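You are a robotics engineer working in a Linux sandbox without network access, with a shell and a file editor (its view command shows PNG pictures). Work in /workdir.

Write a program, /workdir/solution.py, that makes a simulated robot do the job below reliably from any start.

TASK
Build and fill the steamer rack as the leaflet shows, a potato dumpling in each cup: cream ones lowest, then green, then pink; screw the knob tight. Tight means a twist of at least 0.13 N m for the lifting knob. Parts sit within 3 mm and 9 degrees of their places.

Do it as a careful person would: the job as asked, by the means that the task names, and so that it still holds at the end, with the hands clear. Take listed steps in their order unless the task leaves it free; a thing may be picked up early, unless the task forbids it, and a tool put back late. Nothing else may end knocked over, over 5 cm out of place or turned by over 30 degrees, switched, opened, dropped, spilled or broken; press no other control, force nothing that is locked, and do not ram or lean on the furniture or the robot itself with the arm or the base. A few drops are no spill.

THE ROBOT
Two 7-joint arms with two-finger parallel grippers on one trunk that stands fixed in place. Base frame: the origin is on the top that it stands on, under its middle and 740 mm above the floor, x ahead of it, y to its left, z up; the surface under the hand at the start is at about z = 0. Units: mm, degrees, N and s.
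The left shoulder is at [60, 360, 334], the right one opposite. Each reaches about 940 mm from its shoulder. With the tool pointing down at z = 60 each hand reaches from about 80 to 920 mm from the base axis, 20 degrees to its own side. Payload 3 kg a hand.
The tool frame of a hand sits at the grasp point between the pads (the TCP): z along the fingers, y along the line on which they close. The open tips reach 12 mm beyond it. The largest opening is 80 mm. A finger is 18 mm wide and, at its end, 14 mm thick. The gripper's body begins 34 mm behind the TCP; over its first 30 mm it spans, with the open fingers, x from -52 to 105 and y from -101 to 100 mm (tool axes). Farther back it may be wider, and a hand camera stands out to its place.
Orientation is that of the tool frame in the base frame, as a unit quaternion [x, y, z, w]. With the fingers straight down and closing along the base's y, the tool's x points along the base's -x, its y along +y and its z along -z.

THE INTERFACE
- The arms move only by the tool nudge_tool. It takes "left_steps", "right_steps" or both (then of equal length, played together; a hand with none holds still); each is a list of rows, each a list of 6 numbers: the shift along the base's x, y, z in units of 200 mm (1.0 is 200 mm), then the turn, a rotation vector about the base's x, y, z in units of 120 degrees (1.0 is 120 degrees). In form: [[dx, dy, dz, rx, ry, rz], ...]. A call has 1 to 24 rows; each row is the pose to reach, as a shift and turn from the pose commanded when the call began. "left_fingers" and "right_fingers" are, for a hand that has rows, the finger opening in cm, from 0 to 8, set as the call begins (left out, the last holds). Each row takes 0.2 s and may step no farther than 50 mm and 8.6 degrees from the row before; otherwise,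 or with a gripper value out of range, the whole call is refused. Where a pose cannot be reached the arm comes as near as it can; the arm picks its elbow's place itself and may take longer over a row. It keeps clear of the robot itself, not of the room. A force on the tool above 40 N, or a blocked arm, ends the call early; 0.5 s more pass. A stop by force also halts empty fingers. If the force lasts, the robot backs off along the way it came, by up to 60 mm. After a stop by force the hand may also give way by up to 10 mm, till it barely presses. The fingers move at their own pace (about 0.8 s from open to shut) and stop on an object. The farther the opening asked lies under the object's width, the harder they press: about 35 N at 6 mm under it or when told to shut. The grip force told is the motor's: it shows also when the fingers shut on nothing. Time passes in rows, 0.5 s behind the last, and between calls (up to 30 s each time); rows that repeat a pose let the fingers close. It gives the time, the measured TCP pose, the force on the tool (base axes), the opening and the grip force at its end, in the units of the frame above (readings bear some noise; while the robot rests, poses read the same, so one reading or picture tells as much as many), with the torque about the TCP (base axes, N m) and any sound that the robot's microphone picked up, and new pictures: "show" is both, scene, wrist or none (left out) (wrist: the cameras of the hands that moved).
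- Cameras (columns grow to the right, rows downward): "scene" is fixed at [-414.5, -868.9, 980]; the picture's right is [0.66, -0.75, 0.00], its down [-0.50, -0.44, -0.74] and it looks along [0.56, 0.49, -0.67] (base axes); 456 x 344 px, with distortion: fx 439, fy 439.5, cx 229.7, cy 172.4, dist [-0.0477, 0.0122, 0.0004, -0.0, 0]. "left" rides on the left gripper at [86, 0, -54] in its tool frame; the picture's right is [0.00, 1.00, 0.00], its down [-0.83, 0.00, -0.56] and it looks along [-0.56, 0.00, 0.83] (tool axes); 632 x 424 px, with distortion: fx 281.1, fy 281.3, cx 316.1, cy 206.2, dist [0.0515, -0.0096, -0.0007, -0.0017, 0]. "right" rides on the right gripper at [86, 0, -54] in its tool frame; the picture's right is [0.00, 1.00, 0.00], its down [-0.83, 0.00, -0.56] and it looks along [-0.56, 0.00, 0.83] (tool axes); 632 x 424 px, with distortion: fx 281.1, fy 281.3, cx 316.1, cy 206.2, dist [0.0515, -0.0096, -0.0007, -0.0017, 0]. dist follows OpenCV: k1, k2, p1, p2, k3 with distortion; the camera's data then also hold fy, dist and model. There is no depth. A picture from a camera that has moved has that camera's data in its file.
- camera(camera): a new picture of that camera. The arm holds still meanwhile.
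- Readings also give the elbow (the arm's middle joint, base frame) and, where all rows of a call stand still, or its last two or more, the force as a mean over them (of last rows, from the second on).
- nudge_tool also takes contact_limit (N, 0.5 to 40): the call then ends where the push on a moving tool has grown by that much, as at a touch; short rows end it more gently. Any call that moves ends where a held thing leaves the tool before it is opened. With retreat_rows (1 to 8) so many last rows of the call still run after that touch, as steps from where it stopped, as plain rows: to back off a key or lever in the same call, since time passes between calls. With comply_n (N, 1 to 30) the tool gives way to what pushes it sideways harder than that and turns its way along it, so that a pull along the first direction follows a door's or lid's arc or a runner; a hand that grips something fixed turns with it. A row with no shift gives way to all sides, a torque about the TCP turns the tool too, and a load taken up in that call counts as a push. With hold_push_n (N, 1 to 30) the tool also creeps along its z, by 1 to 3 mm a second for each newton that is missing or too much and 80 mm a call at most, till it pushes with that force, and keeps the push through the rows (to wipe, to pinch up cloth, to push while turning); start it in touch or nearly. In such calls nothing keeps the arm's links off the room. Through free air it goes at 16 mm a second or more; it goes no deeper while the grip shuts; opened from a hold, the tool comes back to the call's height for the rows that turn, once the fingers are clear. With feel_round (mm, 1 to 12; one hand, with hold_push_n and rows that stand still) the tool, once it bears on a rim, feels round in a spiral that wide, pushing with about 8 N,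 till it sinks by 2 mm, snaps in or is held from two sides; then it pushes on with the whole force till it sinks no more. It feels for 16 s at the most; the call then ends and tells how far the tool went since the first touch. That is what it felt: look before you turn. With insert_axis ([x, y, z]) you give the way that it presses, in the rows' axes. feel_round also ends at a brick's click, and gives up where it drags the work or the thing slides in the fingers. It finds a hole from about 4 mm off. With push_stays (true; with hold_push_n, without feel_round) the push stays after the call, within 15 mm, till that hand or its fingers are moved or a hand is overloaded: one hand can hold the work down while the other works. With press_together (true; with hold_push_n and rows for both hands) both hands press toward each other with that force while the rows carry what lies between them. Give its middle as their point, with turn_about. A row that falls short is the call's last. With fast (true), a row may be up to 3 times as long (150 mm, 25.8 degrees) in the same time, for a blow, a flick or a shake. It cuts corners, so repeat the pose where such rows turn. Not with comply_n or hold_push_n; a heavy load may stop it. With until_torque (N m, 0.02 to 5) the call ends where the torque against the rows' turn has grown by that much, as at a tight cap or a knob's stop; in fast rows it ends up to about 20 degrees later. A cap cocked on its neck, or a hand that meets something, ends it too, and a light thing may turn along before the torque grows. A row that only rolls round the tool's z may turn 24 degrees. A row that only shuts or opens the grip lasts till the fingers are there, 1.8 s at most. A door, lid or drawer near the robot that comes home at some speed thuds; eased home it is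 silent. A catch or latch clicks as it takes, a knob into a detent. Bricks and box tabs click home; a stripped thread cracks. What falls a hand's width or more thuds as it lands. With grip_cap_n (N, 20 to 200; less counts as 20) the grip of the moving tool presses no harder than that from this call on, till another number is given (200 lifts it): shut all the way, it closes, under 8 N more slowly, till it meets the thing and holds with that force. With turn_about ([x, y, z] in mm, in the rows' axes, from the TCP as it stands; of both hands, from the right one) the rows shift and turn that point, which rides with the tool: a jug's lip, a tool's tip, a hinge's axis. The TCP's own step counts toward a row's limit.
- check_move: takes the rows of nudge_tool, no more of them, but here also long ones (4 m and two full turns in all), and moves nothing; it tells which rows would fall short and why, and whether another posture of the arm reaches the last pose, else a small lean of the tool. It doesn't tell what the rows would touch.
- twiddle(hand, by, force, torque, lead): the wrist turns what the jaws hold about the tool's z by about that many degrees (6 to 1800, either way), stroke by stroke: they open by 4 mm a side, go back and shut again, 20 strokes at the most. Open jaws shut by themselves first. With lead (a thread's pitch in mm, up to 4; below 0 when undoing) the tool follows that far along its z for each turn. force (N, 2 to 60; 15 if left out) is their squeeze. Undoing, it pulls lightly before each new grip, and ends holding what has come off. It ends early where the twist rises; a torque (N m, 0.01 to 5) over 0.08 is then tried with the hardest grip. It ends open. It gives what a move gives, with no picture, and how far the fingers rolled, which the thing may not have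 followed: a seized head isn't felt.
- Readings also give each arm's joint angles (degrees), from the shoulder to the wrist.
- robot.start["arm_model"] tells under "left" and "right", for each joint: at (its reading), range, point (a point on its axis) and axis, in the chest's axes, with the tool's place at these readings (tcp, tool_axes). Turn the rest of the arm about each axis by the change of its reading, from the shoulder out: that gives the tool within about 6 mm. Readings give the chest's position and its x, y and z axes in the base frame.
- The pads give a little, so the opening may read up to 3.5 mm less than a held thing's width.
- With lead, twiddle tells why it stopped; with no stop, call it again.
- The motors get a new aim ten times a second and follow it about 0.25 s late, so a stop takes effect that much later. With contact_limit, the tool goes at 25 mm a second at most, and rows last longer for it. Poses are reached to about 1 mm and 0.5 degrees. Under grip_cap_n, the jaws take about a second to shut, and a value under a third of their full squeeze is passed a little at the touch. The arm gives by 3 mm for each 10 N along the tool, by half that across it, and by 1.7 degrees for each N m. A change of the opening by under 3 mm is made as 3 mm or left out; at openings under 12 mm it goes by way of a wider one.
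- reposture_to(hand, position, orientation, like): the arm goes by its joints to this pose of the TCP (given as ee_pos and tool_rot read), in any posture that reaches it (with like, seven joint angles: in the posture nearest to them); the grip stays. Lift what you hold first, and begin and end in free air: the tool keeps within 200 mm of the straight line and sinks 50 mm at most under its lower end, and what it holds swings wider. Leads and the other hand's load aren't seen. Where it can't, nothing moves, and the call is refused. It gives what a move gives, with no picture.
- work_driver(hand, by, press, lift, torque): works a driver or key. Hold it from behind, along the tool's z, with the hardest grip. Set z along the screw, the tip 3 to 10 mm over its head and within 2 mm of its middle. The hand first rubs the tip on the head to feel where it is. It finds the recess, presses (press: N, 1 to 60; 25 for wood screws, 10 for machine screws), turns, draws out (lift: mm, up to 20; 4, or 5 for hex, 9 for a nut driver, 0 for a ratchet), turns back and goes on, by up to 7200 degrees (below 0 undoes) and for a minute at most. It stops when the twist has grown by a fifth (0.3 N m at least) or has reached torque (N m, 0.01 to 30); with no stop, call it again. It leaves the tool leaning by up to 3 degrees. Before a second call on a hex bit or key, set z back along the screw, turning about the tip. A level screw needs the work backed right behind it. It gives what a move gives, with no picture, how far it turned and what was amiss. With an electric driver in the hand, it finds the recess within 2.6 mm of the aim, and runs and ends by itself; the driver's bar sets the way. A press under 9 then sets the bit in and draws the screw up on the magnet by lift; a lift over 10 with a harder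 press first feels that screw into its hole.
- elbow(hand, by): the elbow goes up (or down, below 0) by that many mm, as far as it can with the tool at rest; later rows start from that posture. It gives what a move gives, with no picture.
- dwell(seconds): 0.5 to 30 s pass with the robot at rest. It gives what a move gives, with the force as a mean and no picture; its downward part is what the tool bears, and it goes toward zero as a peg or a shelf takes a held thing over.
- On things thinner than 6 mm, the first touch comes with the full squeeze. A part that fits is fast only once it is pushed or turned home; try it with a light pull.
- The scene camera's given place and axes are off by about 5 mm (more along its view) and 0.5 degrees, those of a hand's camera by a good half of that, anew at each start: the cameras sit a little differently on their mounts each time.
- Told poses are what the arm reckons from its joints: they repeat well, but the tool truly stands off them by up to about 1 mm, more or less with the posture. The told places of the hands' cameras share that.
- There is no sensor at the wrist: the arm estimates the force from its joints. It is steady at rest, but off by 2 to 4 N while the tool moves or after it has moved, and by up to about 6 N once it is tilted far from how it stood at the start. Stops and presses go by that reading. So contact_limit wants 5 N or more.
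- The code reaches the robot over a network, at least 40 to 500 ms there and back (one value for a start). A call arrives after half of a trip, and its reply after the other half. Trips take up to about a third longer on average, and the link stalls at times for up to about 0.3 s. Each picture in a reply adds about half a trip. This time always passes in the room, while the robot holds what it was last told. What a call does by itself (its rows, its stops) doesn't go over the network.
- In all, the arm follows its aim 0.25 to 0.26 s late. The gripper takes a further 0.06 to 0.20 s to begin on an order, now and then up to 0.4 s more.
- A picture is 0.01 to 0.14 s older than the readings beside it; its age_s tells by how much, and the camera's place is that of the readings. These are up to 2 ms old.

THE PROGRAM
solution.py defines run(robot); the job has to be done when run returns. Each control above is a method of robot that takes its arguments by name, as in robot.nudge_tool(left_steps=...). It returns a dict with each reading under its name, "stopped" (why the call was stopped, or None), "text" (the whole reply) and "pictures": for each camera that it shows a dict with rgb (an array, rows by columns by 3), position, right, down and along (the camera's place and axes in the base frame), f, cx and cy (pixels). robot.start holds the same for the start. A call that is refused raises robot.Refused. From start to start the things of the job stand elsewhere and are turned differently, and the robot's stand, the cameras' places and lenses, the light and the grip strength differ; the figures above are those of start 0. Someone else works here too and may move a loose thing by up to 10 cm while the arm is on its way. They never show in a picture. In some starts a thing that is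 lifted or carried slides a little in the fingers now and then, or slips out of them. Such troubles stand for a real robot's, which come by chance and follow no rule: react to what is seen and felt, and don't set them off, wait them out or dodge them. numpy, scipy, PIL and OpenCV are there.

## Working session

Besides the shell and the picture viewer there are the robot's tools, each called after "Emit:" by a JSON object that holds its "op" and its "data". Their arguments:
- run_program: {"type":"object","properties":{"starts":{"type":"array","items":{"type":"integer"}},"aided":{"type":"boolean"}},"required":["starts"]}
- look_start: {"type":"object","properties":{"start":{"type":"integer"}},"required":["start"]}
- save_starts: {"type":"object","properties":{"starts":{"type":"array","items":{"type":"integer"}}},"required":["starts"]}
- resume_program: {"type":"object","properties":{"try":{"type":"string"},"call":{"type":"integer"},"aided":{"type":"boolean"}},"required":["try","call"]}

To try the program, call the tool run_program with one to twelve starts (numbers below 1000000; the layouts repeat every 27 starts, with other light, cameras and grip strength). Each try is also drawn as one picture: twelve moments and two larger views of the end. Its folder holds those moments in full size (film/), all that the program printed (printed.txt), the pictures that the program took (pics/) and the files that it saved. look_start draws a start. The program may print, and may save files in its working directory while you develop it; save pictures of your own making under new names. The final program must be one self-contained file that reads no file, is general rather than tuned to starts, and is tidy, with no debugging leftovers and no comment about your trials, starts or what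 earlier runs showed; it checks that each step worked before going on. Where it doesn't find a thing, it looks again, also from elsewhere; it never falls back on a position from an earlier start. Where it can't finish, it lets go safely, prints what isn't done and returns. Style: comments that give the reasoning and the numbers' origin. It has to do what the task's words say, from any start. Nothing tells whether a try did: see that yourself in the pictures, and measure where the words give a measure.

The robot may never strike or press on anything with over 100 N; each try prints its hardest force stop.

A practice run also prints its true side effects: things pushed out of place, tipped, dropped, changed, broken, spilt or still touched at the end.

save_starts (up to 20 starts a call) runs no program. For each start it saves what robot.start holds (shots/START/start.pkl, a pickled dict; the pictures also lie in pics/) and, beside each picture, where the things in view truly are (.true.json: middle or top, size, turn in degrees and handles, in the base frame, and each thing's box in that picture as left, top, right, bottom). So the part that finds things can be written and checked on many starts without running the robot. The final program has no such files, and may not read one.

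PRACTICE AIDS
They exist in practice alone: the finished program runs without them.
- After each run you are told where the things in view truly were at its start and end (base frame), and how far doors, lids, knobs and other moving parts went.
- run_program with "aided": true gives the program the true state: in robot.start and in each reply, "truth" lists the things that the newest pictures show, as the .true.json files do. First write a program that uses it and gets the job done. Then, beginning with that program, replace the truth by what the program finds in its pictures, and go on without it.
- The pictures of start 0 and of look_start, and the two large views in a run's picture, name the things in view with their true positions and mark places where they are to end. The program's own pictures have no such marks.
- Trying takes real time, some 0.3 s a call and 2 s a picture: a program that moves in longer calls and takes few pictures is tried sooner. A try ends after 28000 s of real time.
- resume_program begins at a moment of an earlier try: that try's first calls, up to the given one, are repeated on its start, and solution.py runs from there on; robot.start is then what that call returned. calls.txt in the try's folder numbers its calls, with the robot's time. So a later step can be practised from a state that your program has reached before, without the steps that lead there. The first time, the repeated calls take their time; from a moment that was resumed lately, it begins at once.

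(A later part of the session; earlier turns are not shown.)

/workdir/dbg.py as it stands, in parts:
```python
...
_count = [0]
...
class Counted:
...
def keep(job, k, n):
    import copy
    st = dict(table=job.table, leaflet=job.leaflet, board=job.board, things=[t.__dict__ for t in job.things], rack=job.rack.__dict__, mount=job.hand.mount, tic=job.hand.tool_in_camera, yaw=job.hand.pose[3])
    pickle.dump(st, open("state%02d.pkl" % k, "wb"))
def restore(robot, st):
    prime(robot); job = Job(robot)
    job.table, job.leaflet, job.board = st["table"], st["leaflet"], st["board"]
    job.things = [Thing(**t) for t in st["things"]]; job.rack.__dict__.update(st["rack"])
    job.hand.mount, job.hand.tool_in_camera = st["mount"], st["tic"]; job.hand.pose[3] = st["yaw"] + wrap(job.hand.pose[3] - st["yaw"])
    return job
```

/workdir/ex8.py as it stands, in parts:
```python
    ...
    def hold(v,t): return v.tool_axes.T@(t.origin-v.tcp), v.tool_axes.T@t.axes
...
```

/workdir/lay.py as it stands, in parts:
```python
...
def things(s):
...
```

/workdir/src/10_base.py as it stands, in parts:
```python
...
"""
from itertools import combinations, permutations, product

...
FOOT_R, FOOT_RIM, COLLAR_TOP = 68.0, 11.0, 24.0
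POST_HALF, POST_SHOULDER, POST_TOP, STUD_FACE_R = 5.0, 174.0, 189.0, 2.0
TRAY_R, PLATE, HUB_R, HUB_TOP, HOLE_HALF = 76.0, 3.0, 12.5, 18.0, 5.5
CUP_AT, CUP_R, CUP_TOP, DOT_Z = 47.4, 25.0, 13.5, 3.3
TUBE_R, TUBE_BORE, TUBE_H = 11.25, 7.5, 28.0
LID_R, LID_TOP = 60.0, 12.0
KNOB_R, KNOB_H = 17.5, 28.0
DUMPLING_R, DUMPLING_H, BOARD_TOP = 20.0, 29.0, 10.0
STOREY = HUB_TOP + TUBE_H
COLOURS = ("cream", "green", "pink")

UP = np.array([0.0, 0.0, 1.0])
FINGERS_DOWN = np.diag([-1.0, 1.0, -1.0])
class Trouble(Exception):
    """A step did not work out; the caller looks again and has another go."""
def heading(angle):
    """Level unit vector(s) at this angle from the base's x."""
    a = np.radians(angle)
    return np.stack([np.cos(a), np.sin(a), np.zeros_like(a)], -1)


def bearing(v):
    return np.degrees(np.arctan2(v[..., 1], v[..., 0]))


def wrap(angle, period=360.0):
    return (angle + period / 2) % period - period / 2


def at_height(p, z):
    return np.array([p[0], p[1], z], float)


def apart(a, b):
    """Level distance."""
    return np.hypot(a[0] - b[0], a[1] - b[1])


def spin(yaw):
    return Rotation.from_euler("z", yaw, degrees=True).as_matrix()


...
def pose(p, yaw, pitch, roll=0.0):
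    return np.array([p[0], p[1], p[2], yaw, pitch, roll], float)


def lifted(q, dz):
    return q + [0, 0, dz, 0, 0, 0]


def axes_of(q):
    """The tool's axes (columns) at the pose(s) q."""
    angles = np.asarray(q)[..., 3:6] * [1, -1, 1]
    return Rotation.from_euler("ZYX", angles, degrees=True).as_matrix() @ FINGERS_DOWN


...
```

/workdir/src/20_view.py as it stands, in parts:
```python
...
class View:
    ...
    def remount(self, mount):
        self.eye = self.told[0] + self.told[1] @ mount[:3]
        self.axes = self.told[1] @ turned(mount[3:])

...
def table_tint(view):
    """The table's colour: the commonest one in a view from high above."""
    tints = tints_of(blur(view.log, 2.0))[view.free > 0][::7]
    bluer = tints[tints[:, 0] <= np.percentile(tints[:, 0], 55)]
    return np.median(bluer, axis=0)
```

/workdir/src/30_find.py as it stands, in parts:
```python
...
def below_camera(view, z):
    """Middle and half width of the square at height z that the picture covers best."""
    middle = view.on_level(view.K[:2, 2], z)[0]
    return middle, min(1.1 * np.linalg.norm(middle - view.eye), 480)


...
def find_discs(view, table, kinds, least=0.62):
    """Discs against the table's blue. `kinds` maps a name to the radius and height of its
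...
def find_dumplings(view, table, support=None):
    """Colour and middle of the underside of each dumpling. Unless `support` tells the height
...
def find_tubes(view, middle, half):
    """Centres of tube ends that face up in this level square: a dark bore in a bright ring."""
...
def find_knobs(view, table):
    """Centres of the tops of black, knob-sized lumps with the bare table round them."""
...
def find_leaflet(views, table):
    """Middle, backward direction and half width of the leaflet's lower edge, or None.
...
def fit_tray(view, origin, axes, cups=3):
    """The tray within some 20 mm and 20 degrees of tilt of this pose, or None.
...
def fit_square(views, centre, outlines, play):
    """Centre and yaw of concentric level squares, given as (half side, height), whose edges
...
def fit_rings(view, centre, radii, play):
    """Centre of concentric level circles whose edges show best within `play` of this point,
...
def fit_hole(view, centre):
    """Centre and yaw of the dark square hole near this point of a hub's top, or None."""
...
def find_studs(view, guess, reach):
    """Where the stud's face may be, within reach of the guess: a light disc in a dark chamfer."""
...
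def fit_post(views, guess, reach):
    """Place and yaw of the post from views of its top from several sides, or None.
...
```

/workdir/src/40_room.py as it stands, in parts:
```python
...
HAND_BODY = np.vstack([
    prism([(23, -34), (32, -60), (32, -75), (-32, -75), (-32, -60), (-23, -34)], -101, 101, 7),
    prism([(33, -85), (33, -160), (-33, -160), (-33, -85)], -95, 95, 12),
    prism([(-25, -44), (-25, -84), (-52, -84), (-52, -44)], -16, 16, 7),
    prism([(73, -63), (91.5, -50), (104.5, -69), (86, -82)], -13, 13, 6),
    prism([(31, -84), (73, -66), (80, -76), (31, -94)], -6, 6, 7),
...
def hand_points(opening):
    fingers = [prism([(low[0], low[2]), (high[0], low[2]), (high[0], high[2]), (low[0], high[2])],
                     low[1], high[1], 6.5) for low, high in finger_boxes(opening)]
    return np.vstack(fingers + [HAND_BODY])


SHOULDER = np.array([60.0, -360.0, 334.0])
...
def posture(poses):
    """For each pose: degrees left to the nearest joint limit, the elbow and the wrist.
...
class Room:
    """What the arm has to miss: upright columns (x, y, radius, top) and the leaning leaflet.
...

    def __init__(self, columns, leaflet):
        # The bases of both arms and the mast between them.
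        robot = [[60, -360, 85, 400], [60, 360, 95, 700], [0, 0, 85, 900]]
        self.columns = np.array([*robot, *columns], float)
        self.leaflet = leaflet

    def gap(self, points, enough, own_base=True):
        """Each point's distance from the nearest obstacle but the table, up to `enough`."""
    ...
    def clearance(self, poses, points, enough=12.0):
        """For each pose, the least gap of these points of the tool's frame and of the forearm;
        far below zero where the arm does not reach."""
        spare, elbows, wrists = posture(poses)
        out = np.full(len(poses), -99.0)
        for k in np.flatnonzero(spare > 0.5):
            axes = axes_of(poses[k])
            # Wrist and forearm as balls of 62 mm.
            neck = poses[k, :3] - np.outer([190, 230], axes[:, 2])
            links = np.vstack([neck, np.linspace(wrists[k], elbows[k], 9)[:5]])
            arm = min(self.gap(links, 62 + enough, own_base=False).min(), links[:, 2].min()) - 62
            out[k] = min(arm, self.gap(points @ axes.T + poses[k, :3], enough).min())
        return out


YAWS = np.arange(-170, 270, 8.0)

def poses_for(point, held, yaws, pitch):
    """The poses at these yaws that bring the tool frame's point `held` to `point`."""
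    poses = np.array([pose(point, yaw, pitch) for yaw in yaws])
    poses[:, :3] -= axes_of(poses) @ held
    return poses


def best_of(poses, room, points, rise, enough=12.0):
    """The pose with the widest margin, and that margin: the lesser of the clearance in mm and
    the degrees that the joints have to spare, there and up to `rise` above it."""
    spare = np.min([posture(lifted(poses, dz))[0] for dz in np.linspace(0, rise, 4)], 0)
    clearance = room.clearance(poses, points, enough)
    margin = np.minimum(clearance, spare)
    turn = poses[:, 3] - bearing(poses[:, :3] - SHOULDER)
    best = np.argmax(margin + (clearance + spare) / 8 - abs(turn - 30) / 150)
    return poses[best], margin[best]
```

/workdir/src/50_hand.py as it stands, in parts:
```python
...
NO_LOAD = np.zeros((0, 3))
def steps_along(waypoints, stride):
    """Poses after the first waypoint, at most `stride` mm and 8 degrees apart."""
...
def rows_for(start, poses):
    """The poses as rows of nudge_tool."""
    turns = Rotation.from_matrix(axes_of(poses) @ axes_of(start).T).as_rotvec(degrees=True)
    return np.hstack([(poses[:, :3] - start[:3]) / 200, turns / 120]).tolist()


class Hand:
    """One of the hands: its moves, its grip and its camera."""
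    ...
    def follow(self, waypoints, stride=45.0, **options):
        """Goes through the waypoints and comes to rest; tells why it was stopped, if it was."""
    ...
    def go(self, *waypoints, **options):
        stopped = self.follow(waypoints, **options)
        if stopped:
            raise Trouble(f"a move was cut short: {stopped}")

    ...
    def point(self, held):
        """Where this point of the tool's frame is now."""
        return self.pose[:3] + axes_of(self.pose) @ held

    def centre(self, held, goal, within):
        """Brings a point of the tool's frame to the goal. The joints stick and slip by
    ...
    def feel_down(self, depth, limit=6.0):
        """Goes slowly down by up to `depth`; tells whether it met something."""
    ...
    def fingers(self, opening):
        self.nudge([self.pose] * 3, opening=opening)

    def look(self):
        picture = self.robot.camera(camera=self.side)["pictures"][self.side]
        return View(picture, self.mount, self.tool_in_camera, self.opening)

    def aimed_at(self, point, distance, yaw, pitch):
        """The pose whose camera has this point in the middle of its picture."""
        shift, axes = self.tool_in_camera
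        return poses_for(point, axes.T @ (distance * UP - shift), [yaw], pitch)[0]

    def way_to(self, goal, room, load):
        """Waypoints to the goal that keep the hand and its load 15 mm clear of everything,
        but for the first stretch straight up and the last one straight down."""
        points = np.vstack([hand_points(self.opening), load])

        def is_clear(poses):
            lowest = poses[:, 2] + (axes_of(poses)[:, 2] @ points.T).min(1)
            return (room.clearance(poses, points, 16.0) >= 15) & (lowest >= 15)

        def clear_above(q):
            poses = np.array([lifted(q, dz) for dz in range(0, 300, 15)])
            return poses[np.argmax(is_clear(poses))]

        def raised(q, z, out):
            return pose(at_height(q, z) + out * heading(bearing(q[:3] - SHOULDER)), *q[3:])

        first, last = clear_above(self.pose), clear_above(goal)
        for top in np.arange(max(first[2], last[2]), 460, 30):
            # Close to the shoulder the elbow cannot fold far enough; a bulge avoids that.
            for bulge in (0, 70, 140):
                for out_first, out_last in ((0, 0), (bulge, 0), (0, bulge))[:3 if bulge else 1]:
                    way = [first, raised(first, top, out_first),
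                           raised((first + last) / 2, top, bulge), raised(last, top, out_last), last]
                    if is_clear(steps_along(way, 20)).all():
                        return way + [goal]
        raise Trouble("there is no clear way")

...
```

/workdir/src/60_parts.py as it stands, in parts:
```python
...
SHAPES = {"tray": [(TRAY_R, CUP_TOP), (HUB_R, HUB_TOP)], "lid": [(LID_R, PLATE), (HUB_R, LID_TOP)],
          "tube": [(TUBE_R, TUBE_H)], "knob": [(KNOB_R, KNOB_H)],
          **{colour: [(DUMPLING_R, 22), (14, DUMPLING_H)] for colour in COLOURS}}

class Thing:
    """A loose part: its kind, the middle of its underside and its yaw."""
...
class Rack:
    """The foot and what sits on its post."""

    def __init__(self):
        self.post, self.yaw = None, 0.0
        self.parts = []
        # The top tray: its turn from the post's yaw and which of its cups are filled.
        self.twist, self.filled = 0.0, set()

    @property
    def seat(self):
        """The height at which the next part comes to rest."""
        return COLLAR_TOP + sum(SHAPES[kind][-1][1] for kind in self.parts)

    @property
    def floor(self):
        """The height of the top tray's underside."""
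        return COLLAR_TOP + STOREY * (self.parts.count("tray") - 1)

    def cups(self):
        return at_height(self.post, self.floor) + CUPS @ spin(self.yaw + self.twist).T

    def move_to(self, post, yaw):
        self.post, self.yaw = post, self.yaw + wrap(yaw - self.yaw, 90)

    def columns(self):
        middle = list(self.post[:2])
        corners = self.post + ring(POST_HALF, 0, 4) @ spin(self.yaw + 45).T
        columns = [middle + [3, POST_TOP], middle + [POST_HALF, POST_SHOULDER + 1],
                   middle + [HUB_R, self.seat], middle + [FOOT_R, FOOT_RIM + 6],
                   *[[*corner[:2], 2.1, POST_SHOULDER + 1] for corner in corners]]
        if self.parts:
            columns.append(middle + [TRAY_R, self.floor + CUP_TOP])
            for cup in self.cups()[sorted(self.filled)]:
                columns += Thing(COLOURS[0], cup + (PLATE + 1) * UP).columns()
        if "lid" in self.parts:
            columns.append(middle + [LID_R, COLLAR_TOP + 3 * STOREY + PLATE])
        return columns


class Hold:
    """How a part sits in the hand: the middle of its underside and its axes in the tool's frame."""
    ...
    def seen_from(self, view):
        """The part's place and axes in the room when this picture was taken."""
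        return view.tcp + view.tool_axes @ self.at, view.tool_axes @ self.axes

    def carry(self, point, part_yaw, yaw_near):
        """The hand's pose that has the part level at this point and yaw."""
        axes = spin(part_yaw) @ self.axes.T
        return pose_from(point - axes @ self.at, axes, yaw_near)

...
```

```bash
cd /workdir && cp src/70_job.py /tmp/70_old.py && python - <<'EOF'
p='src/40_room.py'; s=open(p).read()
s=s.replace('''    def __init__(self, columns, leaflet):
''','''    def __init__(self, columns, leaflet, shunned=()):
''').replace('''        self.leaflet = leaflet

''','''        self.leaflet, self.shunned = leaflet, shunned

''',1)
s=s.replace("YAWS = np.arange(-170, 270, 8.0)","YAWS = np.arange(-170, 270, 5.0)")
a=s.index('def best_of(')
s=s[:a]+'''def best_of(poses, room, points, rise, enough=12.0):
    """The pose with the widest margin, and that margin: the lesser of the clearance in mm and
    the degrees that the joints have to spare, there and up to `rise` above it."""
    spare = np.min([posture(lifted(poses, dz))[0] for dz in np.linspace(0, rise, 4)], 0)
    clearance = np.full(len(poses), -99.0)
    clearance[spare > 0] = room.clearance(poses[spare > 0], points, enough)
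    margin = np.minimum(clearance, spare)
    # A pose like one that has failed is tried again only where nothing else will do.
    for failed in room.shunned:
        alike = (abs(poses - failed) < [20, 20, 70, 18, 8, 20]).all(1)
        margin[alike] = np.minimum(margin[alike], 2.1 + margin[alike] / 100)
    turn = poses[:, 3] - bearing(poses[:, :3] - SHOULDER)
    best = np.argmax(margin + (clearance + spare) / 8 - abs(turn - 30) / 150)
    return poses[best], margin[best]
'''
s=s.replace('''        spare, elbows, wrists = posture(poses)
        out = np.full(len(poses), -99.0)
''','''        out = np.full(len(poses), -99.0)
        if not len(poses):
            return out
        spare, elbows, wrists = posture(poses)
''')
open(p,'w').write(s)

p='src/50_hand.py'; s=open(p).read()
a=s.index('    def way_to(')
s=s[:a]+'''    def reaches(self, waypoints):
        """Whether the arm, as it stands, can follow the waypoints without meeting itself."""
        steps = steps_along([self.pose, *waypoints], 20)
        steps = steps[np.unique(np.linspace(0, len(steps) - 1, 24).round().astype(int))]
        reply = self.robot.check_move(**{self.side + "_steps": rows_for(self.pose, steps)})
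        return "fall short" not in reply["text"]

    def ways_to(self, goal, room, load, margin):
        """Ways to the goal, the lowest first, that keep the hand and its load this far clear of
        everything, but for the first stretch straight up and the last one straight down."""
        points = np.vstack([hand_points(self.opening), load])

        def is_clear(poses):
            lowest = poses[:, 2] + (axes_of(poses)[:, 2] @ points.T).min(1)
            return (room.clearance(poses, points, margin + 1) >= margin) & (lowest >= margin)

        def clear_above(q):
            poses = np.array([lifted(q, dz) for dz in range(0, 300, 10)])
            return poses[np.argmax(is_clear(poses))]

        def raised(q, z, out):
            return pose(at_height(q, z) + out * heading(bearing(q[:3] - SHOULDER)), *q[3:])

        first, last = clear_above(self.pose), clear_above(goal)
        for top in np.arange(max(first[2], last[2]), 460, 30):
            # Close to the shoulder the elbow cannot fold far enough; a bulge avoids that.
            for bulge in (0, 70, 140):
                for out_first, out_last in ((0, 0), (bulge, 0), (0, bulge))[:3 if bulge else 1]:
                    way = [first, raised(first, top, out_first),
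                           raised((first + last) / 2, top, bulge), raised(last, top, out_last), last]
                    if is_clear(steps_along(way, 20)).all():
                        yield way + [goal]

    def travel(self, goal, room, load=NO_LOAD, onward=0.0):
        """Goes to the goal by a way that also lets it go `onward` straight down from there."""
        for margin in (15, 6):
            for way in islice(self.ways_to(goal, room, load, margin), 8):
                if self.reaches(way + [lifted(goal, -onward)]):
                    return self.go(*way, stride=28.0 if len(load) else 45.0)
        raise Trouble("there is no clear way")
'''
open(p,'w').write(s)
p='src/10_base.py'; s=open(p).read()
s=s.replace("import combinations, permutations","import combinations, islice, permutations")
s=s.replace('COLOURS = ("cream", "green", "pink")\n','COLOURS = ("cream", "green", "pink")\nSTACK = ["tray", "tube"] * 3 + ["lid", "knob"]\n')
open(p,'w').write(s)
p='src/60_parts.py'; s=open(p).read()
s=s.replace("[(DUMPLING_R, 22), (14, DUMPLING_H)]","[(DUMPLING_R, 22), (17, 26), (11, DUMPLING_H)]")
s=s.replace('''    def cups(self):''','''    @property
    def colour(self):
        """The colour that belongs on the top tray."""
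        return COLOURS[self.parts.count("tray") - 1]

    @property
    def next(self):
        """The kind of thing that the leaflet asks for next; None when all is done."""
        if self.parts[-1:] == ["tube"] and len(self.filled) < 4:
            return self.colour
        return (STACK + [None])[len(self.parts)]

    def cups(self):''')
s=s.replace('''        if "lid" in self.parts:
            columns.append(middle + [LID_R, COLLAR_TOP + 3 * STOREY + PLATE])
''','''        if "lid" in self.parts:
            columns.append(middle + [LID_R, COLLAR_TOP + 3 * STOREY + PLATE])
        if "knob" in self.parts:
            columns.append(middle + [KNOB_R, self.seat])
''')
open(p,'w').write(s)
EOF
cat > src/70_job.py <<'EOF'
# ---------------------------------------------------------------- the job

# For each part: the opening to come down with, the widths that tell a good grip, and grips as
# pitch, height of the TCP and how far it stays short of the part's axis. The heights put the
# pads' lower corners just above the plate, or as low as the hand's body allows.
GRIPS = {"tray": (34, (22, 27), [(-45, 22.0, 3.0)]),
         "tube": (40, (19, 25), [(-45, 22.0, 4.0), (-38, 23.0, 5.0), (-55, 24.0, 5.5)]),
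         "lid": (40, (22, 27), [(-35, 19.5, 0.0), (-25, 19.0, -2.0)]),
         "knob": (52, (29, 38), [(0, 21.0, 0.0)])}
DUMPLING_PITCHES = (-50, -45, -40, -35, -25, -15, 14, 22)
# From this height of the TCP, all that hangs from the hand passes over the post.
OVER_POST = 225.0


def dumpling_in_hand(pitch):
    """A dumpling's middle in the tool's frame: near the pads' lowest corner, since the
    fingers have to stay above the cup's rim."""
    return np.array([np.clip(pitch / 6, -4.5, 4.5), 0, 7.5])


def finger_depth(pitch):
    """How far the fingers reach below the TCP."""
    return 12 * np.cos(np.radians(pitch)) + 9 * abs(np.sin(np.radians(pitch)))


class Job:
    def __init__(self, robot):
        self.robot = robot
        self.hand = Hand(robot, "right")
        self.table = self.leaflet = None
        self.things, self.board = [], []
        self.rack = Rack()
        # The held part, the pose in which it was taken, and whether it is round the post.
        self.hold, self.taken_at, self.threaded = None, None, False
        self.goal, self.shunned = None, []

    def room(self, without=None):
        columns = [c for thing in self.things if thing is not without for c in thing.columns()]
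        rack = self.rack.columns() if self.rack.post is not None else []
        return Room(columns + self.board + rack, self.leaflet, self.shunned)

    def travel(self, goal, onward=0.0):
        self.goal = lifted(goal, -onward)
        self.hand.travel(goal, self.room(), self.hold.points() if self.hold else NO_LOAD, onward)

    def loose(self, kind):
        found = [thing for thing in self.things if thing.kind == kind]
        if not found:
            raise Trouble(f"no loose {name_of(kind)} is in sight")
        return found

    # ------------------------------------------------------------ looking

    def survey(self):
        """Looks over the table from above the post's and the leaflet's reach."""
        hand, views = self.hand, []
        sweep = [-430, -130, 170] if hand.pose[1] < -130 else [170, -130, -430]
        if self.rack.post is None:
            hand.go(lifted(hand.pose, np.clip(250 - hand.pose[2], 0, None)))
        else:
            self.travel(hand.aimed_at([390, sweep[0], 0], 425, 0, -38))
        for y in sweep:
            hand.go(hand.aimed_at([390, y, 0], 425, 0, -38))
            views.append(hand.look())
        if self.table is None:
            self.table = table_tint(views[1])
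        self.take_stock(views)
        return views

    def take_stock(self, views):
        table, rack = self.table, self.rack
        self.leaflet = find_leaflet(views, table) or self.leaflet
        discs = {"tray": (TRAY_R, PLATE), "lid": (LID_R, PLATE), "foot": (FOOT_R, FOOT_RIM)}
        seen = []
        for view in views:
            found = find_discs(view, table, discs)
            found += [("tube", at) for at in find_tubes(view, *below_camera(view, TUBE_H))]
            found += [("knob", at) for at in find_knobs(view, table)]
            found = [Thing(kind, at_height(at, 0)) for kind, at in found]
            found += [Thing(*dumpling) for dumpling in find_dumplings(view, table)]
            seen += [(apart(thing.at, view.eye), thing) for thing in found]
        self.things = []
        bare = Room([], self.leaflet)
        # Of several sightings of one thing, the steepest is the truest.
        for _, thing in sorted(seen, key=lambda sighting: sighting[0]):
            if bare.gap(thing.at[None], 1)[0] > 0 and all(
                    apart(thing.at, other.at) > 20 for other in self.things):
                self.things.append(thing)
        feet = [thing for thing in self.things if thing.kind == "foot"]
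        self.things = [thing for thing in self.things if thing.kind != "foot"]
        if feet and not rack.parts:
            rack.post = feet[0].at
        if rack.post is None:
            raise Trouble("the foot is not in sight")
        self.things = [thing for thing in self.things if apart(thing.at, rack.post) > 75]
        self.board += [[*thing.at[:2], 52, BOARD_TOP] for thing in self.things
                       if thing.at[2] > 0 and all(apart(thing.at, c) > 20 for c in self.board)]

    def calibrate(self):
        """The camera sits some millimetres off its told place; the post allows half of one."""
        hand, views, fits = self.hand, [], []
        tray = max(self.loose("tray"), key=lambda thing: thing.at[0])
        for yaw, pitch in ((-10, -34), (60, -10), (125, -34)):
            self.travel(hand.aimed_at(tray.at, 190, yaw, pitch))
            views.append(hand.look())
            fits.append(fit_tray(views[-1], tray.at, np.eye(3)))
            if fits[-1] is None:
                raise Trouble("the tray's perforations were not found")
        mount, slack = calibrate(views, fits, hand.mount)
        if slack > 0.6:
            raise Trouble("the views of the tray do not agree")
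        hand.mount = mount

    def eye_at(self, point, pitch):
        """The best pose with the camera at this point."""
        shift, axes = self.hand.tool_in_camera
        return best_of(poses_for(point, axes.T @ -shift, YAWS, pitch), self.room(),
                       hand_points(self.hand.opening), 0, 20)[0]

    def find_post(self):
        """Measures the post's top from three sides; from straight above it hardly shows."""
        hand, rack = self.hand, self.rack
        middle = self.eye_at(at_height(rack.post, max(268, rack.seat + 112)), -20)
        views = []
        for way in (-100, 0, 100):
            self.travel(middle + np.r_[28 * heading(middle[3] + way), 0, 0, 0])
            views.append(hand.look())
        post = fit_post(views, rack.post, 20)
        if post is None:
            raise Trouble("the post is not where it was")
        say('   post', post[0] - rack.post, wrap(post[1] - rack.yaw, 90))
        rack.move_to(*post)

    def find_rack(self, view):
        """The middle of the rack's uppermost rim, in a view from above it."""
        rack = self.rack
        rim = (TRAY_R, rack.floor + PLATE) if rack.parts else (FOOT_R, FOOT_RIM)
        found = [at for _, at in find_discs(view, self.table, {"rack": rim}, 0.45)]
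        found = [at for at in found if apart(at, rack.post) < 130]
        if not found:
            raise Trouble("the rack is not where it was")
        return at_height(found[0], 0)

    # ------------------------------------------------------------ the foot

    def stand_rack(self):
        """Sets the rack where all four cups can be filled. A cup that points at the shoulder
        cannot, so a face of the post has to; and nearer than 340 mm the elbow is at its end."""
        hand, rack = self.hand, self.rack
        out = apart(rack.post, SHOULDER)
        if 340 < out < 420 and abs(wrap(rack.yaw - bearing(rack.post - SHOULDER), 90)) < 10:
            return
        others = Room([c for thing in self.things for c in thing.columns()] + self.board, self.leaflet)
        spots = [at_height(SHOULDER, 0) + out * heading(way)
                 for out in range(345, 410, 10) for way in range(5, 50, 3)]

        def merit(spot):
            there = others.gap(spot[None], 150)[0] - TRAY_R
            on_the_way = others.gap(np.linspace(rack.post, spot, 12)[1:], 150).min() - FOOT_R
            return (min(there, 45) - 20 * max(4 - on_the_way, 0) - apart(spot, rack.post) / 5
                    - abs(apart(spot, SHOULDER) - 370) / 4)

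        spot = max(spots, key=merit)
        turn = wrap(bearing(spot - SHOULDER) - rack.yaw, 90)
        height = max(POST_SHOULDER - 6, rack.seat + 13)
        grip, _ = best_of(poses_for(at_height(rack.post, height), np.zeros(3),
                                    rack.yaw + np.arange(-270, 271, 90), 0),
                          self.room(), HAND_BODY, 45, 8)
        say('   stand', rack.post, spot, turn, merit(spot))
        hand.fingers(40)
        self.travel(lifted(grip, OVER_POST - height), OVER_POST - height)
        if apart(self.find_rack(hand.look()), rack.post) > 6:
            raise Trouble("the rack has been moved")
        hand.go(grip, stride=10, contact_limit=10)
        hand.fingers(0)
        if not 8 < hand.opening < 12:
            raise Trouble("the fingers missed the post")
        # The arm gives by 3 to 5 mm under the rack's weight.
        hand.go(lifted(hand.pose, 10), stride=3)
        hand.go(pose(at_height(spot, hand.pose[2]), grip[3] + turn, 0), stride=8)
        rack.move_to(spot, rack.yaw + turn)
        hand.shift(np.outer([2, 4, 6, 8, 10, 10], -UP))
        hand.fingers(40)
        self.find_post()

    # ------------------------------------------------------------ taking

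    def plan_part(self, things):
        """Of these things, the one that can be taken with the most room, and the grip."""
        opening, _, grips = GRIPS[things[0].kind]
        plans = []
        for thing, (rank, (pitch, height, short)) in product(things, enumerate(grips)):
            # The pads' corners fit only into the gaps between a tray's cups.
            yaws = thing.yaw + np.arange(-270, 361, 90) if thing.kind == "tray" else YAWS
            held = axes_of(pose(UP, 0, pitch)).T @ [-short, 0, -height]
            grip, margin = best_of(poses_for(thing.at, held, yaws, pitch), self.room(thing),
                                   hand_points(opening), 50)
            if margin > 2:
                plans.append((min(margin, 8) - rank - apart(thing.at, self.rack.post) / 200,
                              thing, grip))
        if not plans:
            raise Trouble(f"there is no room to take the {things[0].kind}")
        return max(plans, key=lambda plan: plan[0])[1:]

    def measure(self, view, thing):
        """Corrects a loose thing's place from a close look."""
        found = []
        if thing.kind == "tray":
            fit = fit_tray(view, thing.at, np.eye(3), 2)
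            found = [(fit.origin, fit.yaw)] if fit else []
        elif thing.kind == "lid":
            hole = fit_hole(view, thing.at + LID_TOP * UP)
            found = [hole] if hole else []
        elif thing.kind == "tube":
            found = [(at, 0.0) for at in find_tubes(view, thing.at + TUBE_H * UP, 40)]
        elif thing.kind == "knob":
            found = [(at, 0.0) for at in find_knobs(view, self.table)]
        else:
            found = [(at, 0.0) for colour, at in find_dumplings(view, self.table, thing.at[2])
                     if colour == thing.kind]
        found = sorted(found, key=lambda place: apart(place[0], thing.at))
        if not found or apart(found[0][0], thing.at) > 30:
            raise Trouble(f"the {name_of(thing.kind)} is not where it was")
        say('   seen', thing.kind, found[0][0], found[0][0] - thing.at, found[0][1])
        thing.at, thing.yaw = at_height(found[0][0], thing.at[2]), found[0][1]

    def take(self, thing, plan, opening, squeeze, widths):
        """Hovers over the grip that `plan` chooses until a close look agrees with what was
        known of the thing; then takes the thing and lifts it a little."""
        hand, hover = self.hand, 32
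        for _ in range(4):
            grip = plan()
            if abs(hand.opening - opening) > 3:
                hand.fingers(opening)
            self.travel(lifted(grip, hover), hover)
            at, yaw = thing.at, thing.yaw
            self.measure(hand.look(), thing)
            turn = wrap(thing.yaw - yaw, 90) if thing.kind == "tray" else 0.0
            if apart(thing.at, at) < 5 and abs(turn) < 4:
                break
        else:
            raise Trouble(f"the {name_of(thing.kind)} does not keep still")
        grip = pose(thing.at + spin(turn) @ (grip[:3] - at), grip[3] + turn, grip[4])
        hand.go(lifted(grip, 12), stride=8)
        hand.centre(np.zeros(3), grip[:3] + 12 * UP, 0.7)
        if hand.feel_down(hand.pose[2] - grip[2], 8) and hand.pose[2] > grip[2] + 3:
            raise Trouble(f"the fingers met something beside the {name_of(thing.kind)}")
        hand.fingers(squeeze)
        say('   grip', grip, hand.pose[:3] - grip[:3], hand.opening, hand.grip)
        if not widths[0] < hand.opening < widths[1] or hand.grip < 1:
            raise Trouble(f"the fingers missed the {name_of(thing.kind)}")
        self.things.remove(thing)
        self.hold = Hold(thing, hand.pose[:3], axes_of(hand.pose), thing.at, spin(thing.yaw))
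        self.taken_at = hand.pose
        hand.go(lifted(hand.pose, 35), stride=10)
        self.check_hold(hand.look())

    def take_part(self, kind):
        opening, widths, _ = GRIPS[kind]
        thing, _ = self.plan_part(self.loose(kind))
        self.take(thing, lambda: self.plan_part([thing])[1], opening, 0, widths)

    def check_hold(self, view):
        """Measures how the held thing sits in the fingers."""
        thing = self.hold.thing
        at, axes = expected = self.hold.seen_from(view)
        if thing.kind == "tray":
            fit = fit_tray(view, at, axes, 2)
            at, axes = (fit.origin, fit.axes) if fit else (None, None)
        elif thing.kind in COLOURS:
            found = [place for _, place in find_dumplings(view, self.table, at[2])
                     if apart(place, at) < 12]
            at = found[0] if found else None
        else:
            top = SHAPES[thing.kind][-1][1] * axes[:, 2]
            radii = {"tube": (TUBE_BORE, TUBE_R), "lid": (HUB_R,), "knob": (KNOB_R,)}[thing.kind]
            found, clearness = fit_rings(view, at + top, radii, 5)
            say('   rings', found - top - at, clearness)
            if thing.kind == "lid":
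                found, yaw, clearness = fit_square([view], at + top, [(HOLE_HALF, (at + top)[2])], 2.4)
                say('   square', found - top - at, wrap(yaw - bearing(axes[:, 0]), 90), clearness)
                axes = spin(wrap(yaw - bearing(axes[:, 0]), 90)) @ axes
            if thing.kind != "knob":
                at = found - top if clearness > (1.1 if thing.kind == "lid" else 1.4) else None
        if at is None:
            raise Trouble(f"the {name_of(thing.kind)} is not in the fingers as it was")
        say('   in hand', at - expected[0], np.degrees(Rotation.from_matrix(axes @ expected[1].T).as_rotvec()))
        self.hold = Hold(thing, view.tcp, view.tool_axes, at, axes)

    def let_go(self, opening):
        self.hand.fingers(opening)
        self.hold, self.threaded = None, False

    # ------------------------------------------------------------ parts on the post

    def lowest_on_post(self, poses):
        """Of these poses with a part on its seat, the best one, raised as far as it takes
        for the camera to stay above the post; the part slides down the rest by itself."""
        room = self.room()
        for rest in range(0, 60, 3):
            best, margin = best_of(lifted(poses, rest), room, HAND_BODY,
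                                   POST_TOP + 8 - self.rack.seat - rest)
            if margin > 2:
                return best, rest
        raise Trouble("the hand has no room at the post")

    def thread(self, kind):
        """Sets the held part on the post and lowers it."""
        hand, rack = self.hand, self.rack
        yaws = np.arange(0, 360, 10.0) if kind == "tube" else rack.yaw + np.arange(4) * 90
        lowest, rest = self.lowest_on_post(self.hold.poses(at_height(rack.post, rack.seat), yaws))
        part_yaw = bearing((axes_of(lowest) @ self.hold.axes)[:, 0])
        say('   lowest', lowest, rest)

        def over(z):
            return self.hold.carry(at_height(rack.post, z), part_yaw, lowest[3])

        def underside():
            return hand.point(self.hold.at)[2]

        self.travel(over(POST_TOP + 8), POST_TOP + 8 - rack.seat - rest)
        self.check_hold(hand.look())
        hand.go(over(POST_TOP + 3), stride=5)
        hand.centre(self.hold.at, at_height(rack.post, POST_TOP + 3), 0.8)
        if hand.feel_down(POST_TOP - POST_SHOULDER):
            raise Trouble(f"the {kind} met the stud")
        for _ in range(4):
            view = hand.look()
            self.check_hold(view)
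            studs = find_studs(view, rack.post, 2.5)
            say('   stud', [s - rack.post for s in studs], hand.point(self.hold.at) - rack.post)
            if not studs:
                raise Trouble("the stud does not show in the hole")
            rack.post = at_height(studs[0], 0)
            hand.centre(self.hold.at, at_height(rack.post, POST_SHOULDER + 3), 0.35)
            # Small circles on the way down let the chamfer guide the part in.
            row = np.arange(1, 24)
            size = 1.4 * np.clip(np.minimum(row, 22 - row) / 2, 0, 1)
            self.threaded = True
            stopped = hand.shift(size[:, None] * heading(60.0 * row)
                                 - np.outer(np.minimum(row / 22, 1) * 9, UP), contact_limit=12)
            self.check_hold(hand.look())
            say('   wiggled', stopped, hand.point(self.hold.at) - rack.post, hand.force)
            if underside() < POST_SHOULDER - 3:
                break
            self.threaded = False
            hand.go(over(POST_SHOULDER + 3), stride=2)
        else:
            raise Trouble(f"the {kind} catches on the post's shoulder")
        # The post keeps the part level, so from here on the hand only goes down.
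        hand.shift(np.outer([1, 1, 1], at_height(rack.post - hand.point(self.hold.at), 0)))
        stopped = hand.follow([lifted(hand.pose, rack.seat + rest + 0.5 - underside())],
                              stride=5, contact_limit=10)
        say('   lowered', stopped, hand.point(self.hold.at) - rack.post, hand.force)

    def is_seated(self, kind):
        """Whether a part of this kind lies on the rack's seat."""
        hand, rack = self.hand, self.rack
        seat = at_height(rack.post, rack.seat)
        if kind == "tray":
            self.travel(self.eye_at(at_height(seat + 20 * heading(rack.yaw), 330), -30))
            fit = fit_tray(hand.look(), seat, spin(rack.yaw), 3)
            if fit:
                say('   seated', fit.origin - seat, wrap(fit.yaw - rack.yaw, 90), fit.tilt)
            if not fit or np.linalg.norm(fit.origin - seat) > 2.5 or fit.tilt > 4:
                return False
            rack.twist, rack.filled = wrap(fit.yaw - rack.yaw, 90), set()
            return True
        self.travel(hand.aimed_at(seat, 290 - rack.seat / 2, bearing(seat - SHOULDER), 0))
        view = hand.look()
        for z, radii in ((0, (HUB_R,)), (TUBE_H, (TUBE_BORE, TUBE_R)), (PLATE, (LID_R,)), (LID_TOP, (HUB_R,))):
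            found, clearness = fit_rings(view, seat + z * UP, radii, 3)
            say('   seat?', z, radii, found - seat - z * UP, clearness)
        return True

    def add_part(self, kind):
        if kind != "tube":
            self.find_post()
        self.take_part(kind)
        self.thread(kind)
        self.let_go(GRIPS[kind][0])
        if not self.is_seated(kind):
            raise Trouble(f"the {kind} is not on its seat")
        self.rack.parts.append(kind)

    # ------------------------------------------------------------ dumplings

    def plan_dumpling(self, colour):
        """The next cup, its dumpling, and the poses to take it and to set it down.

        A dumpling stays upright if both poses have the same pitch. The cups on the robot's
        side and the dumplings near its shoulder allow few pitches, so all are matched up."""
        rack, room, dumplings = self.rack, self.room(), self.loose(colour)
        grips = {(dumpling, pitch): self.plan_grip(dumpling, pitch)
                 for dumpling in dumplings for pitch in DUMPLING_PITCHES}
        cups, plans = sorted(set(range(4)) - rack.filled), {}
        for cup in cups:
            places = {pitch: best_of(self.over_cup(cup, dumpling_in_hand(pitch), YAWS, pitch), room,
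                                     hand_points(46), OVER_POST - rack.floor - 30)
                      for pitch in DUMPLING_PITCHES}
            for dumpling in dumplings:
                options = [(min(here, there, 7) + (here + there) / 20 - abs(lean - pitch) / 4
                            - abs(pitch + 25) / 60 - abs(place[3] - grip[3]) / 300, grip, place)
                           for lean, (place, there) in places.items()
                           for (other, pitch), (grip, here) in grips.items()
                           if other is dumpling and min(here, there) > 1 and abs(lean - pitch) < 30]
                plans[cup, dumpling] = max(options, key=lambda o: o[0], default=(-50, None, None))
        count = min(len(cups), len(dumplings))
        matches = [list(zip(order, chosen)) for order in permutations(cups, count)
                   for chosen in combinations(dumplings, count)]
        match = max(matches, key=lambda pairs: sum(-np.exp(-plans[pair][0] / 3) for pair in pairs))
        # The easiest goes first: that makes room round the others.
        cup, dumpling = max(match, key=lambda pair: plans[pair][0])
        if plans[cup, dumpling][1] is None:
            raise Trouble("no dumpling can be brought to an empty cup")
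        say('   margins', np.array([plans[p][0] for p in match]))
        return cup, dumpling, *plans[cup, dumpling][1:]

    def plan_grip(self, dumpling, pitch):
        poses = poses_for(dumpling.at + DUMPLING_H / 2 * UP, dumpling_in_hand(pitch), YAWS, pitch)
        return best_of(poses, self.room(dumpling), hand_points(52), 50)

    def over_cup(self, cup, held, yaws, pitch):
        """Poses with this point of the tool's frame over the cup's middle and the fingertips
        12 mm above its rim."""
        poses = poses_for(self.rack.cups()[cup], held, yaws, pitch)
        poses[:, 2] = self.rack.floor + CUP_TOP + finger_depth(pitch) + 12
        return poses

    def count_cups(self, view):
        """How far from its cup's middle each dumpling on the top tray lies, by cup."""
        rack, misses = self.rack, {}
        for colour, at in find_dumplings(view, self.table, rack.floor + DOT_Z):
            for cup, middle in enumerate(rack.cups()):
                if colour == rack.colour and apart(at, middle) < 20:
                    misses[cup] = apart(at, middle)
        return misses

    def add_dumpling(self, colour):
        hand, rack = self.hand, self.rack
        cup, dumpling, grip, place = self.plan_dumpling(colour)
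        say('   plan', cup, dumpling.at, grip, place)
        # A dumpling is 38 mm wide or more and pushes back with 0.8 N for each mm; 7 N dent it.
        self.take(dumpling, lambda: self.plan_grip(dumpling, grip[4])[0], 52, 34.5, (33, 40))
        self.travel(lifted(place, OVER_POST - place[2]), OVER_POST - place[2])
        view = hand.look()
        self.check_hold(view)
        say('   rack', self.find_rack(view) - rack.post)
        if apart(self.find_rack(view), rack.post) > 5:
            raise Trouble("the rack has been moved")
        hand.go(place, stride=20)
        self.check_hold(hand.look())
        middle = self.hold.at + DUMPLING_H / 2 * self.hold.axes[:, 2]
        place = self.over_cup(cup, middle, [place[3]], place[4])[0]
        hand.centre(np.zeros(3), place[:3] - 4 * UP, 0.6)
        hand.shift(np.outer([2, 4, 6, 6, 6], -UP))
        self.let_go(46)
        hand.go(lifted(hand.pose, 45), stride=15)
        misses = self.count_cups(hand.look())
        say('   cups', misses)
        if misses.get(cup, 99) > 4:
            raise Trouble("the dumpling is not in its cup")
        rack.filled.add(cup)

    # ------------------------------------------------------------ the whole

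    def prepare(self):
        views = self.survey()
        self.calibrate()
        for view in views:
            view.remount(self.hand.mount)
        self.take_stock(views)
        self.find_post()

    def step(self):
        kind = self.rack.next
        if kind in COLOURS:
            self.add_dumpling(kind)
        elif kind == "knob":
            self.add_knob()
        else:
            if kind == "tray":
                self.stand_rack()
            self.add_part(kind)
EOF
cat >> src/60_parts.py <<'EOF'


def name_of(kind):
    return kind + " dumpling" if kind in COLOURS else kind
EOF
python - <<'EOF'
s=open('/workdir/dbg.py').read()
s+='''def say(*a): print(*[np.round(x,2) if isinstance(x,(float,np.floating)) else {k:round(float(v),1) for k,v in x.items()} if isinstance(x,dict) else x for x in a])
'''
s=s.replace("job.things = [Thing(**t)","job.shunned=[]; job.things = [Thing(**t)")
open('/workdir/dbg.py','w').write(s)
s=open('/workdir/dev.py').read()
open('/workdir/dev.py','w').write(s+"say=print\n")
EOF
cat > ex9.py <<'EOF'
def run(robot):
    import time
    robot=Counted(robot)
    Hand(robot,'left').go(pose([380,480,500],0,0))
    job=Job(robot)
    for n in range(3):
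        try: job.prepare(); break
        except Trouble as t: print('TROUBLE',t)
    k=0; fails=0
    while job.rack.next!='knob':
        keep(job,k,robot.n); print(k,job.rack.next,'call',robot.n,'pic',_count[0],'cpu',int(time.process_time())); k+=1
        try: job.step()
        except Trouble as t:
            print('TROUBLE',t,'call',robot.n,'pic',_count[0]); fails+=1
            if job.hold or fails>2: job.hand.look(); return
            job.survey()
    keep(job,k,robot.n); print(k,job.rack.next,'call',robot.n,'pic',_count[0])
EOF
./mk.sh dbg.py ex9.py
```

```text
(no output)
```

Emit:
{"op": "run_program", "data": {"starts": [29], "aided": true}}

```text
start 29: the program ran to its end; ended at 842 s after 545 calls; force stops 0; side effects: none; picture: runs/022_start29/film.png
truly, at the start (base frame, mm): steamer foot middle [348.0, -232.0, 94.0], turned -95.0 degrees; plain dumpling middle [224.0, -610.0, 25.0], turned -89.0 degrees; plain dumpling middle [368.0, -606.0, 25.0], turned -89.0 degrees; plain dumpling middle [296.0, -608.0, 25.0], turned -89.0 degrees; plain dumpling middle [221.0, -474.0, 25.0], turned -89.0 degrees; steamer tray middle [244.0, -24.0, 9.0], turned -81.0 degrees; spacer tube middle [181.0, -142.0, 14.0], turned -81.0 degrees; spinach dumpling middle [366.0, -538.0, 25.0], turned -89.0 degrees; spinach dumpling middle [363.0, -402.0, 25.0], turned -89.0 degrees; spinach dumpling middle [223.0, -542.0, 25.0], turned -89.0 degrees; spinach dumpling middle [295.0, -540.0, 25.0], turned -89.0 degrees; steamer tray middle [449.0, -19.0, 9.0], turned -103.0 degrees; spacer tube middle [225.0, -168.0, 14.0], turned -110.0 degrees; beet dumpling middle [293.0, -472.0, 25.0], turned -89.0 degrees; beet dumpling middle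 [365.0, -470.0, 25.0], turned -89.0 degrees; beet dumpling middle [220.0, -406.0, 25.0], turned -89.0 degrees
truly, at the end (base frame, mm): steamer foot middle [395.0, -216.0, 94.0], turned -67.0 degrees; plain dumpling middle [376.0, -259.0, 42.0], turned -129.0 degrees; steamer tray middle [395.0, -216.0, 79.0], turned -156.0 degrees; spinach dumpling middle [379.0, -260.0, 87.0], turned -124.0 degrees; steamer tray middle [395.0, -216.0, 33.0], turned -160.0 degrees; beet dumpling middle [439.0, -234.0, 134.0], turned -44.0 degrees; beet dumpling middle [378.0, -261.0, 133.0], turned -143.0 degrees; beet dumpling middle [351.0, -200.0, 133.0], turned 27.0 degrees; steamer tray middle [395.0, -217.0, 125.0], turned -157.0 degrees; drip cover middle [395.0, -216.0, 169.0], turned -67.0 degrees; lifting knob middle [509.0, -349.0, 14.0], turned -107.0 degrees; steamer leaflet middle [692.0, -177.0, 133.0], turned -83.0 degrees; dumpling board middle [294.0, -506.0, 5.0], turned -89.0 degrees
  156.18   65.    -25.      0.  ]
   seen pink [ 365.84 -471.12   10.  ] [0.9  0.15 0.  ] 0.0
   grip [ 365.25 -471.22   33.06   10.    -25.      0.  ] [-0.15 -0.08 -0.26] 35.6 2.6
   in hand [ 0.24 -1.07  0.  ] [0. 0. 0.]
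   in hand [-0.19 -0.01  0.  ] [0. 0. 0.]
   rack [ 0.26 -0.04  0.  ]
   in hand [-0.22  0.26  0.  ] [0. 0. 0.]
   cups {0: 2.6, 3: 0.2}
17 pink call 464 pic 114 cpu 62
   margins [7.29 6.22]
   plan 1 [ 291.46 -404.73   10.  ] [ 292.08 -404.73   33.22    0.    -35.      0.  ] [ 351.59 -198.95  156.49  115.    -35.      0.  ]
   seen pink [ 292.2  -404.94   10.  ] [ 0.74 -0.2   0.  ] 0.0
   grip [ 292.81 -404.94   33.22    0.    -35.      0.  ] [0.29 0.34 0.48] 35.8 3.0
   in hand [ 0.38 -0.56  0.  ] [0. 0. 0.]
   in hand [-0.42 -0.34  0.  ] [0. 0. 0.]
   rack [1.26 1.53 0.  ]
   in hand [0.07 0.1  0.  ] [0. 0. 0.]
   cups {1: 1.1, 0: 2.4, 3: 0.5}
18 pink call 485 pic 119 cpu 65
   margins [7.31]
   plan 2 [ 219.5  -405.89   10.  ] [ 221.55 -406.43   32.99  -15.    -45.      0.  ] [ 378.65 -263.26  156.35  -70.    -45.      0.  ]
   seen pink [ 219.93 -406.71   10.  ] [ 0.43 -0.83  0.  ] 0.0
   grip [ 221.98 -407.26   32.99  -15.    -45.      0.  ] [-0.18 -0.34  0.51] 35.5 2.1
   in hand [-0.09 -1.3   0.  ] [0. 0. 0.]
   in hand [-0.02  0.02  0.  ] [0. 0. 0.]
   rack [ 0.46 -0.36  0.  ]
   in hand [0.12 0.09 0.  ] [0. 0. 0.]
   cups {2: 1.4, 3: 0.6, 1: 1.1, 0: 2.3}
19 lid call 507 pic 124 cpu 66
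   post [0.1  0.54 0.  ] -0.51
   seen lid [452.23 175.75  12.  ] [ 0.6   0.65 12.  ] 7.8
   grip [452.23 175.75  19.5   85.   -35.     0.  ] [0.57 0.55 0.6 ] 24.2 25.0
   rings [1.18 0.71 0.41] 2.29
   square [1.05 0.9  0.  ] 1.56 2.69
   in hand [1.05 0.9  0.  ] [-0.    0.    1.56]
   lowest [ 395.47 -217.26  182.1    97.77  -35.02   -0.09] 0
   rings [ 0.1   0.48 -0.41] 2.11
   square [0. 0. 0.] -0.9 2.6
   in hand [0. 0. 0.] [ 0.   0.  -0.9]
   rings [ 0.07  0.84 -0.83] 2.08
   square [0.15 0.   0.  ] -0.64 2.31
   in hand [0.15 0.   0.  ] [ 0.   -0.   -0.64]
   stud [array([ -0.06,  -0.52, 189.  ])] [ -0.05  -0.03 177.  ]
   rings [0.06 0.1  0.81] 2.12
   square [0. 0. 0.] 0.4 2.7
   in hand [0. 0. 0.] [-0.   0.   0.4]
   wiggled None [ -0.07   0.51 168.3 ] [-0.7  1.3  0.4]
   lowered None [  0.01   0.78 163.7 ] [-3.1  3.7  3.4]
   seat? 0 (12.5,) [  7.31   7.49 -13.29] 1.2
   seat? 28.0 (7.5, 11.25) [  8.64   3.43 -15.92] 1.38
   seat? 3.0 (60.0,) [-0.56 -0.11  0.  ] 1.69
   seat? 12.0 (12.5,) [0.03 0.   1.89] 1.35
20 knob call 545 pic 133
```

```bash
cd /workdir
grep -E "TROUBLE|stand|seat|cups|margins|rack|stud|wiggled|lowered|post" runs/022_start29/printed.txt | head -75 | cut -c1-120
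```

```text
   post [-0.55 -1.09  0.  ] -4.86
   stand [ 348.61 -232.58    0.  ] [ 395.98 -217.38    0.  ] 27.86 33.8
   post [-0.08  0.47  0.  ] 0.35
   post [-0.14  0.13  0.  ] -0.35
   stud [array([  0.03,  -0.56, 189.  ])] [ -0.06   0.36 176.99]
   wiggled None [ -0.41   0.54 167.24] [-2.2  0.3 -0.5]
   lowered None [ 0.79  0.34 72.14] [-2.8  3.7  0. ]
   seated [0.06 0.36 0.11] -3.68 0.1
   stud [array([  0.02,  -0.08, 189.  ])] [ -0.14   0.1  175.74]
   wiggled None [  0.03   0.51 167.78] [-1.8  1.7  0.8]
   lowered None [ 0.89 -0.42 75.57] [-0.2  5.3  1. ]
   seat? 0 (12.5,) [ 6.21  1.06 -7.33] 1.25
   seat? 28.0 (7.5, 11.25) [ 10.39   3.83 -13.24] 1.32
   seat? 3.0 (60.0,) [ 10.19   0.33 -11.02] 1.17
   seat? 12.0 (12.5,) [-12.69  -4.88  14.08] 1.23
   margins [7.74 6.58 7.74 7.44]
   rack [0.08 0.31 0.  ]
   cups {0: 0.0}
   margins [6.58 7.36 7.74]
   rack [-0.01  0.7   0.  ]
   cups {2: 1.6, 0: 0.4}
   margins [6.39 7.36]
   rack [1.26 0.74 0.  ]
   cups {1: 2.4, 2: 1.4}
   margins [6.39]
   rack [-0.06 -0.02  0.  ]
   cups {3: 0.7, 2: 1.8, 1: 1.7}
   post [0.02 0.3  0.  ] 0.5
   stud [array([ -0.08,  -0.09, 189.  ])] [  0.76  -0.08 177.19]
   wiggled None [  0.38  -0.19 168.01] [-1.6 -0.1 -0.6]
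   lowered None [ 0.08  0.41 73.61] [-2.3  0.5 -0.2]
   seated [-0.04 -0.05 -0.12] 0.06 0.11
   stud [array([ -0.09,   0.01, 189.  ])] [  0.1    0.33 176.84]
   wiggled None [ -0.33   0.06 168.45] [-0.5  1.5  2.2]
   lowered None [-0.13  0.16 88.15] [-0.7  0.4  1.4]
   seat? 0 (12.5,) [ 3.53  1.96 -1.64] 1.35
   seat? 28.0 (7.5, 11.25) [ 7.07  3.22 -8.81] 1.38
   seat? 3.0 (60.0,) [-4.55 -1.64  4.68] 1.21
   seat? 12.0 (12.5,) [-1.3  -0.04 -3.1 ] 1.24
   margins [7.66 7.57 7.8  7.73]
   rack [0.54 0.32 0.  ]
   cups {3: 0.2}
   margins [7.66 7.75 7.51]
   rack [0.22 0.81 0.  ]
   cups {2: 1.5}
   margins [7.66 7.51]
   rack [0.3  0.83 0.  ]
   cups {1: 1.6, 2: 0.7, 3: 0.4}
   margins [7.51]
   rack [1.53 0.5  0.  ]
   cups {0: 1.0, 3: 0.5, 1: 1.7, 2: 1.5}
   post [0.22 0.36 0.  ] -0.47
   stud [array([ -0.18,  -0.36, 189.  ])] [  0.47  -0.76 176.98]
   wiggled None [ -0.29   0.51 168.58] [-0.9  1.2  1. ]
   lowered None [  0.16  -0.27 116.48] [-1.7  0.9 -0.6]
   seated [ 0.03 -0.72  0.02] -0.14 0.06
TROUBLE the tube is not where it was call 390 pic 95
   stud [array([  0.06,  -0.15, 189.  ])] [ -0.23  -0.27 176.67]
   wiggled None [ -0.28   0.49 166.25] [-0.9  1.   0.2]
   lowered None [  0.52   0.09 135.25] [-1.2  2.7  1.6]
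   seat? 0 (12.5,) [ 1.86 -0.05  1.46] 1.45
   seat? 28.0 (7.5, 11.25) [ 12.27   5.08 -17.29] 1.3
   seat? 3.0 (60.0,) [-2.18 -0.43  0.72] 1.2
   seat? 12.0 (12.5,) [-9.41 -3.94  9.1 ] 1.26
   margins [7.8  7.26 7.82 6.31]
   rack [ 0.32 -0.68  0.  ]
   cups {3: 0.4}
   margins [7.79 7.39 6.22]
   rack [ 0.26 -0.04  0.  ]
   cups {0: 2.6, 3: 0.2}
   margins [7.29 6.22]
   rack [1.26 1.53 0.  ]
   cups {1: 1.1, 0: 2.4, 3: 0.5}
   margins [7.31]
   rack [ 0.46 -0.36  0.  ]
```

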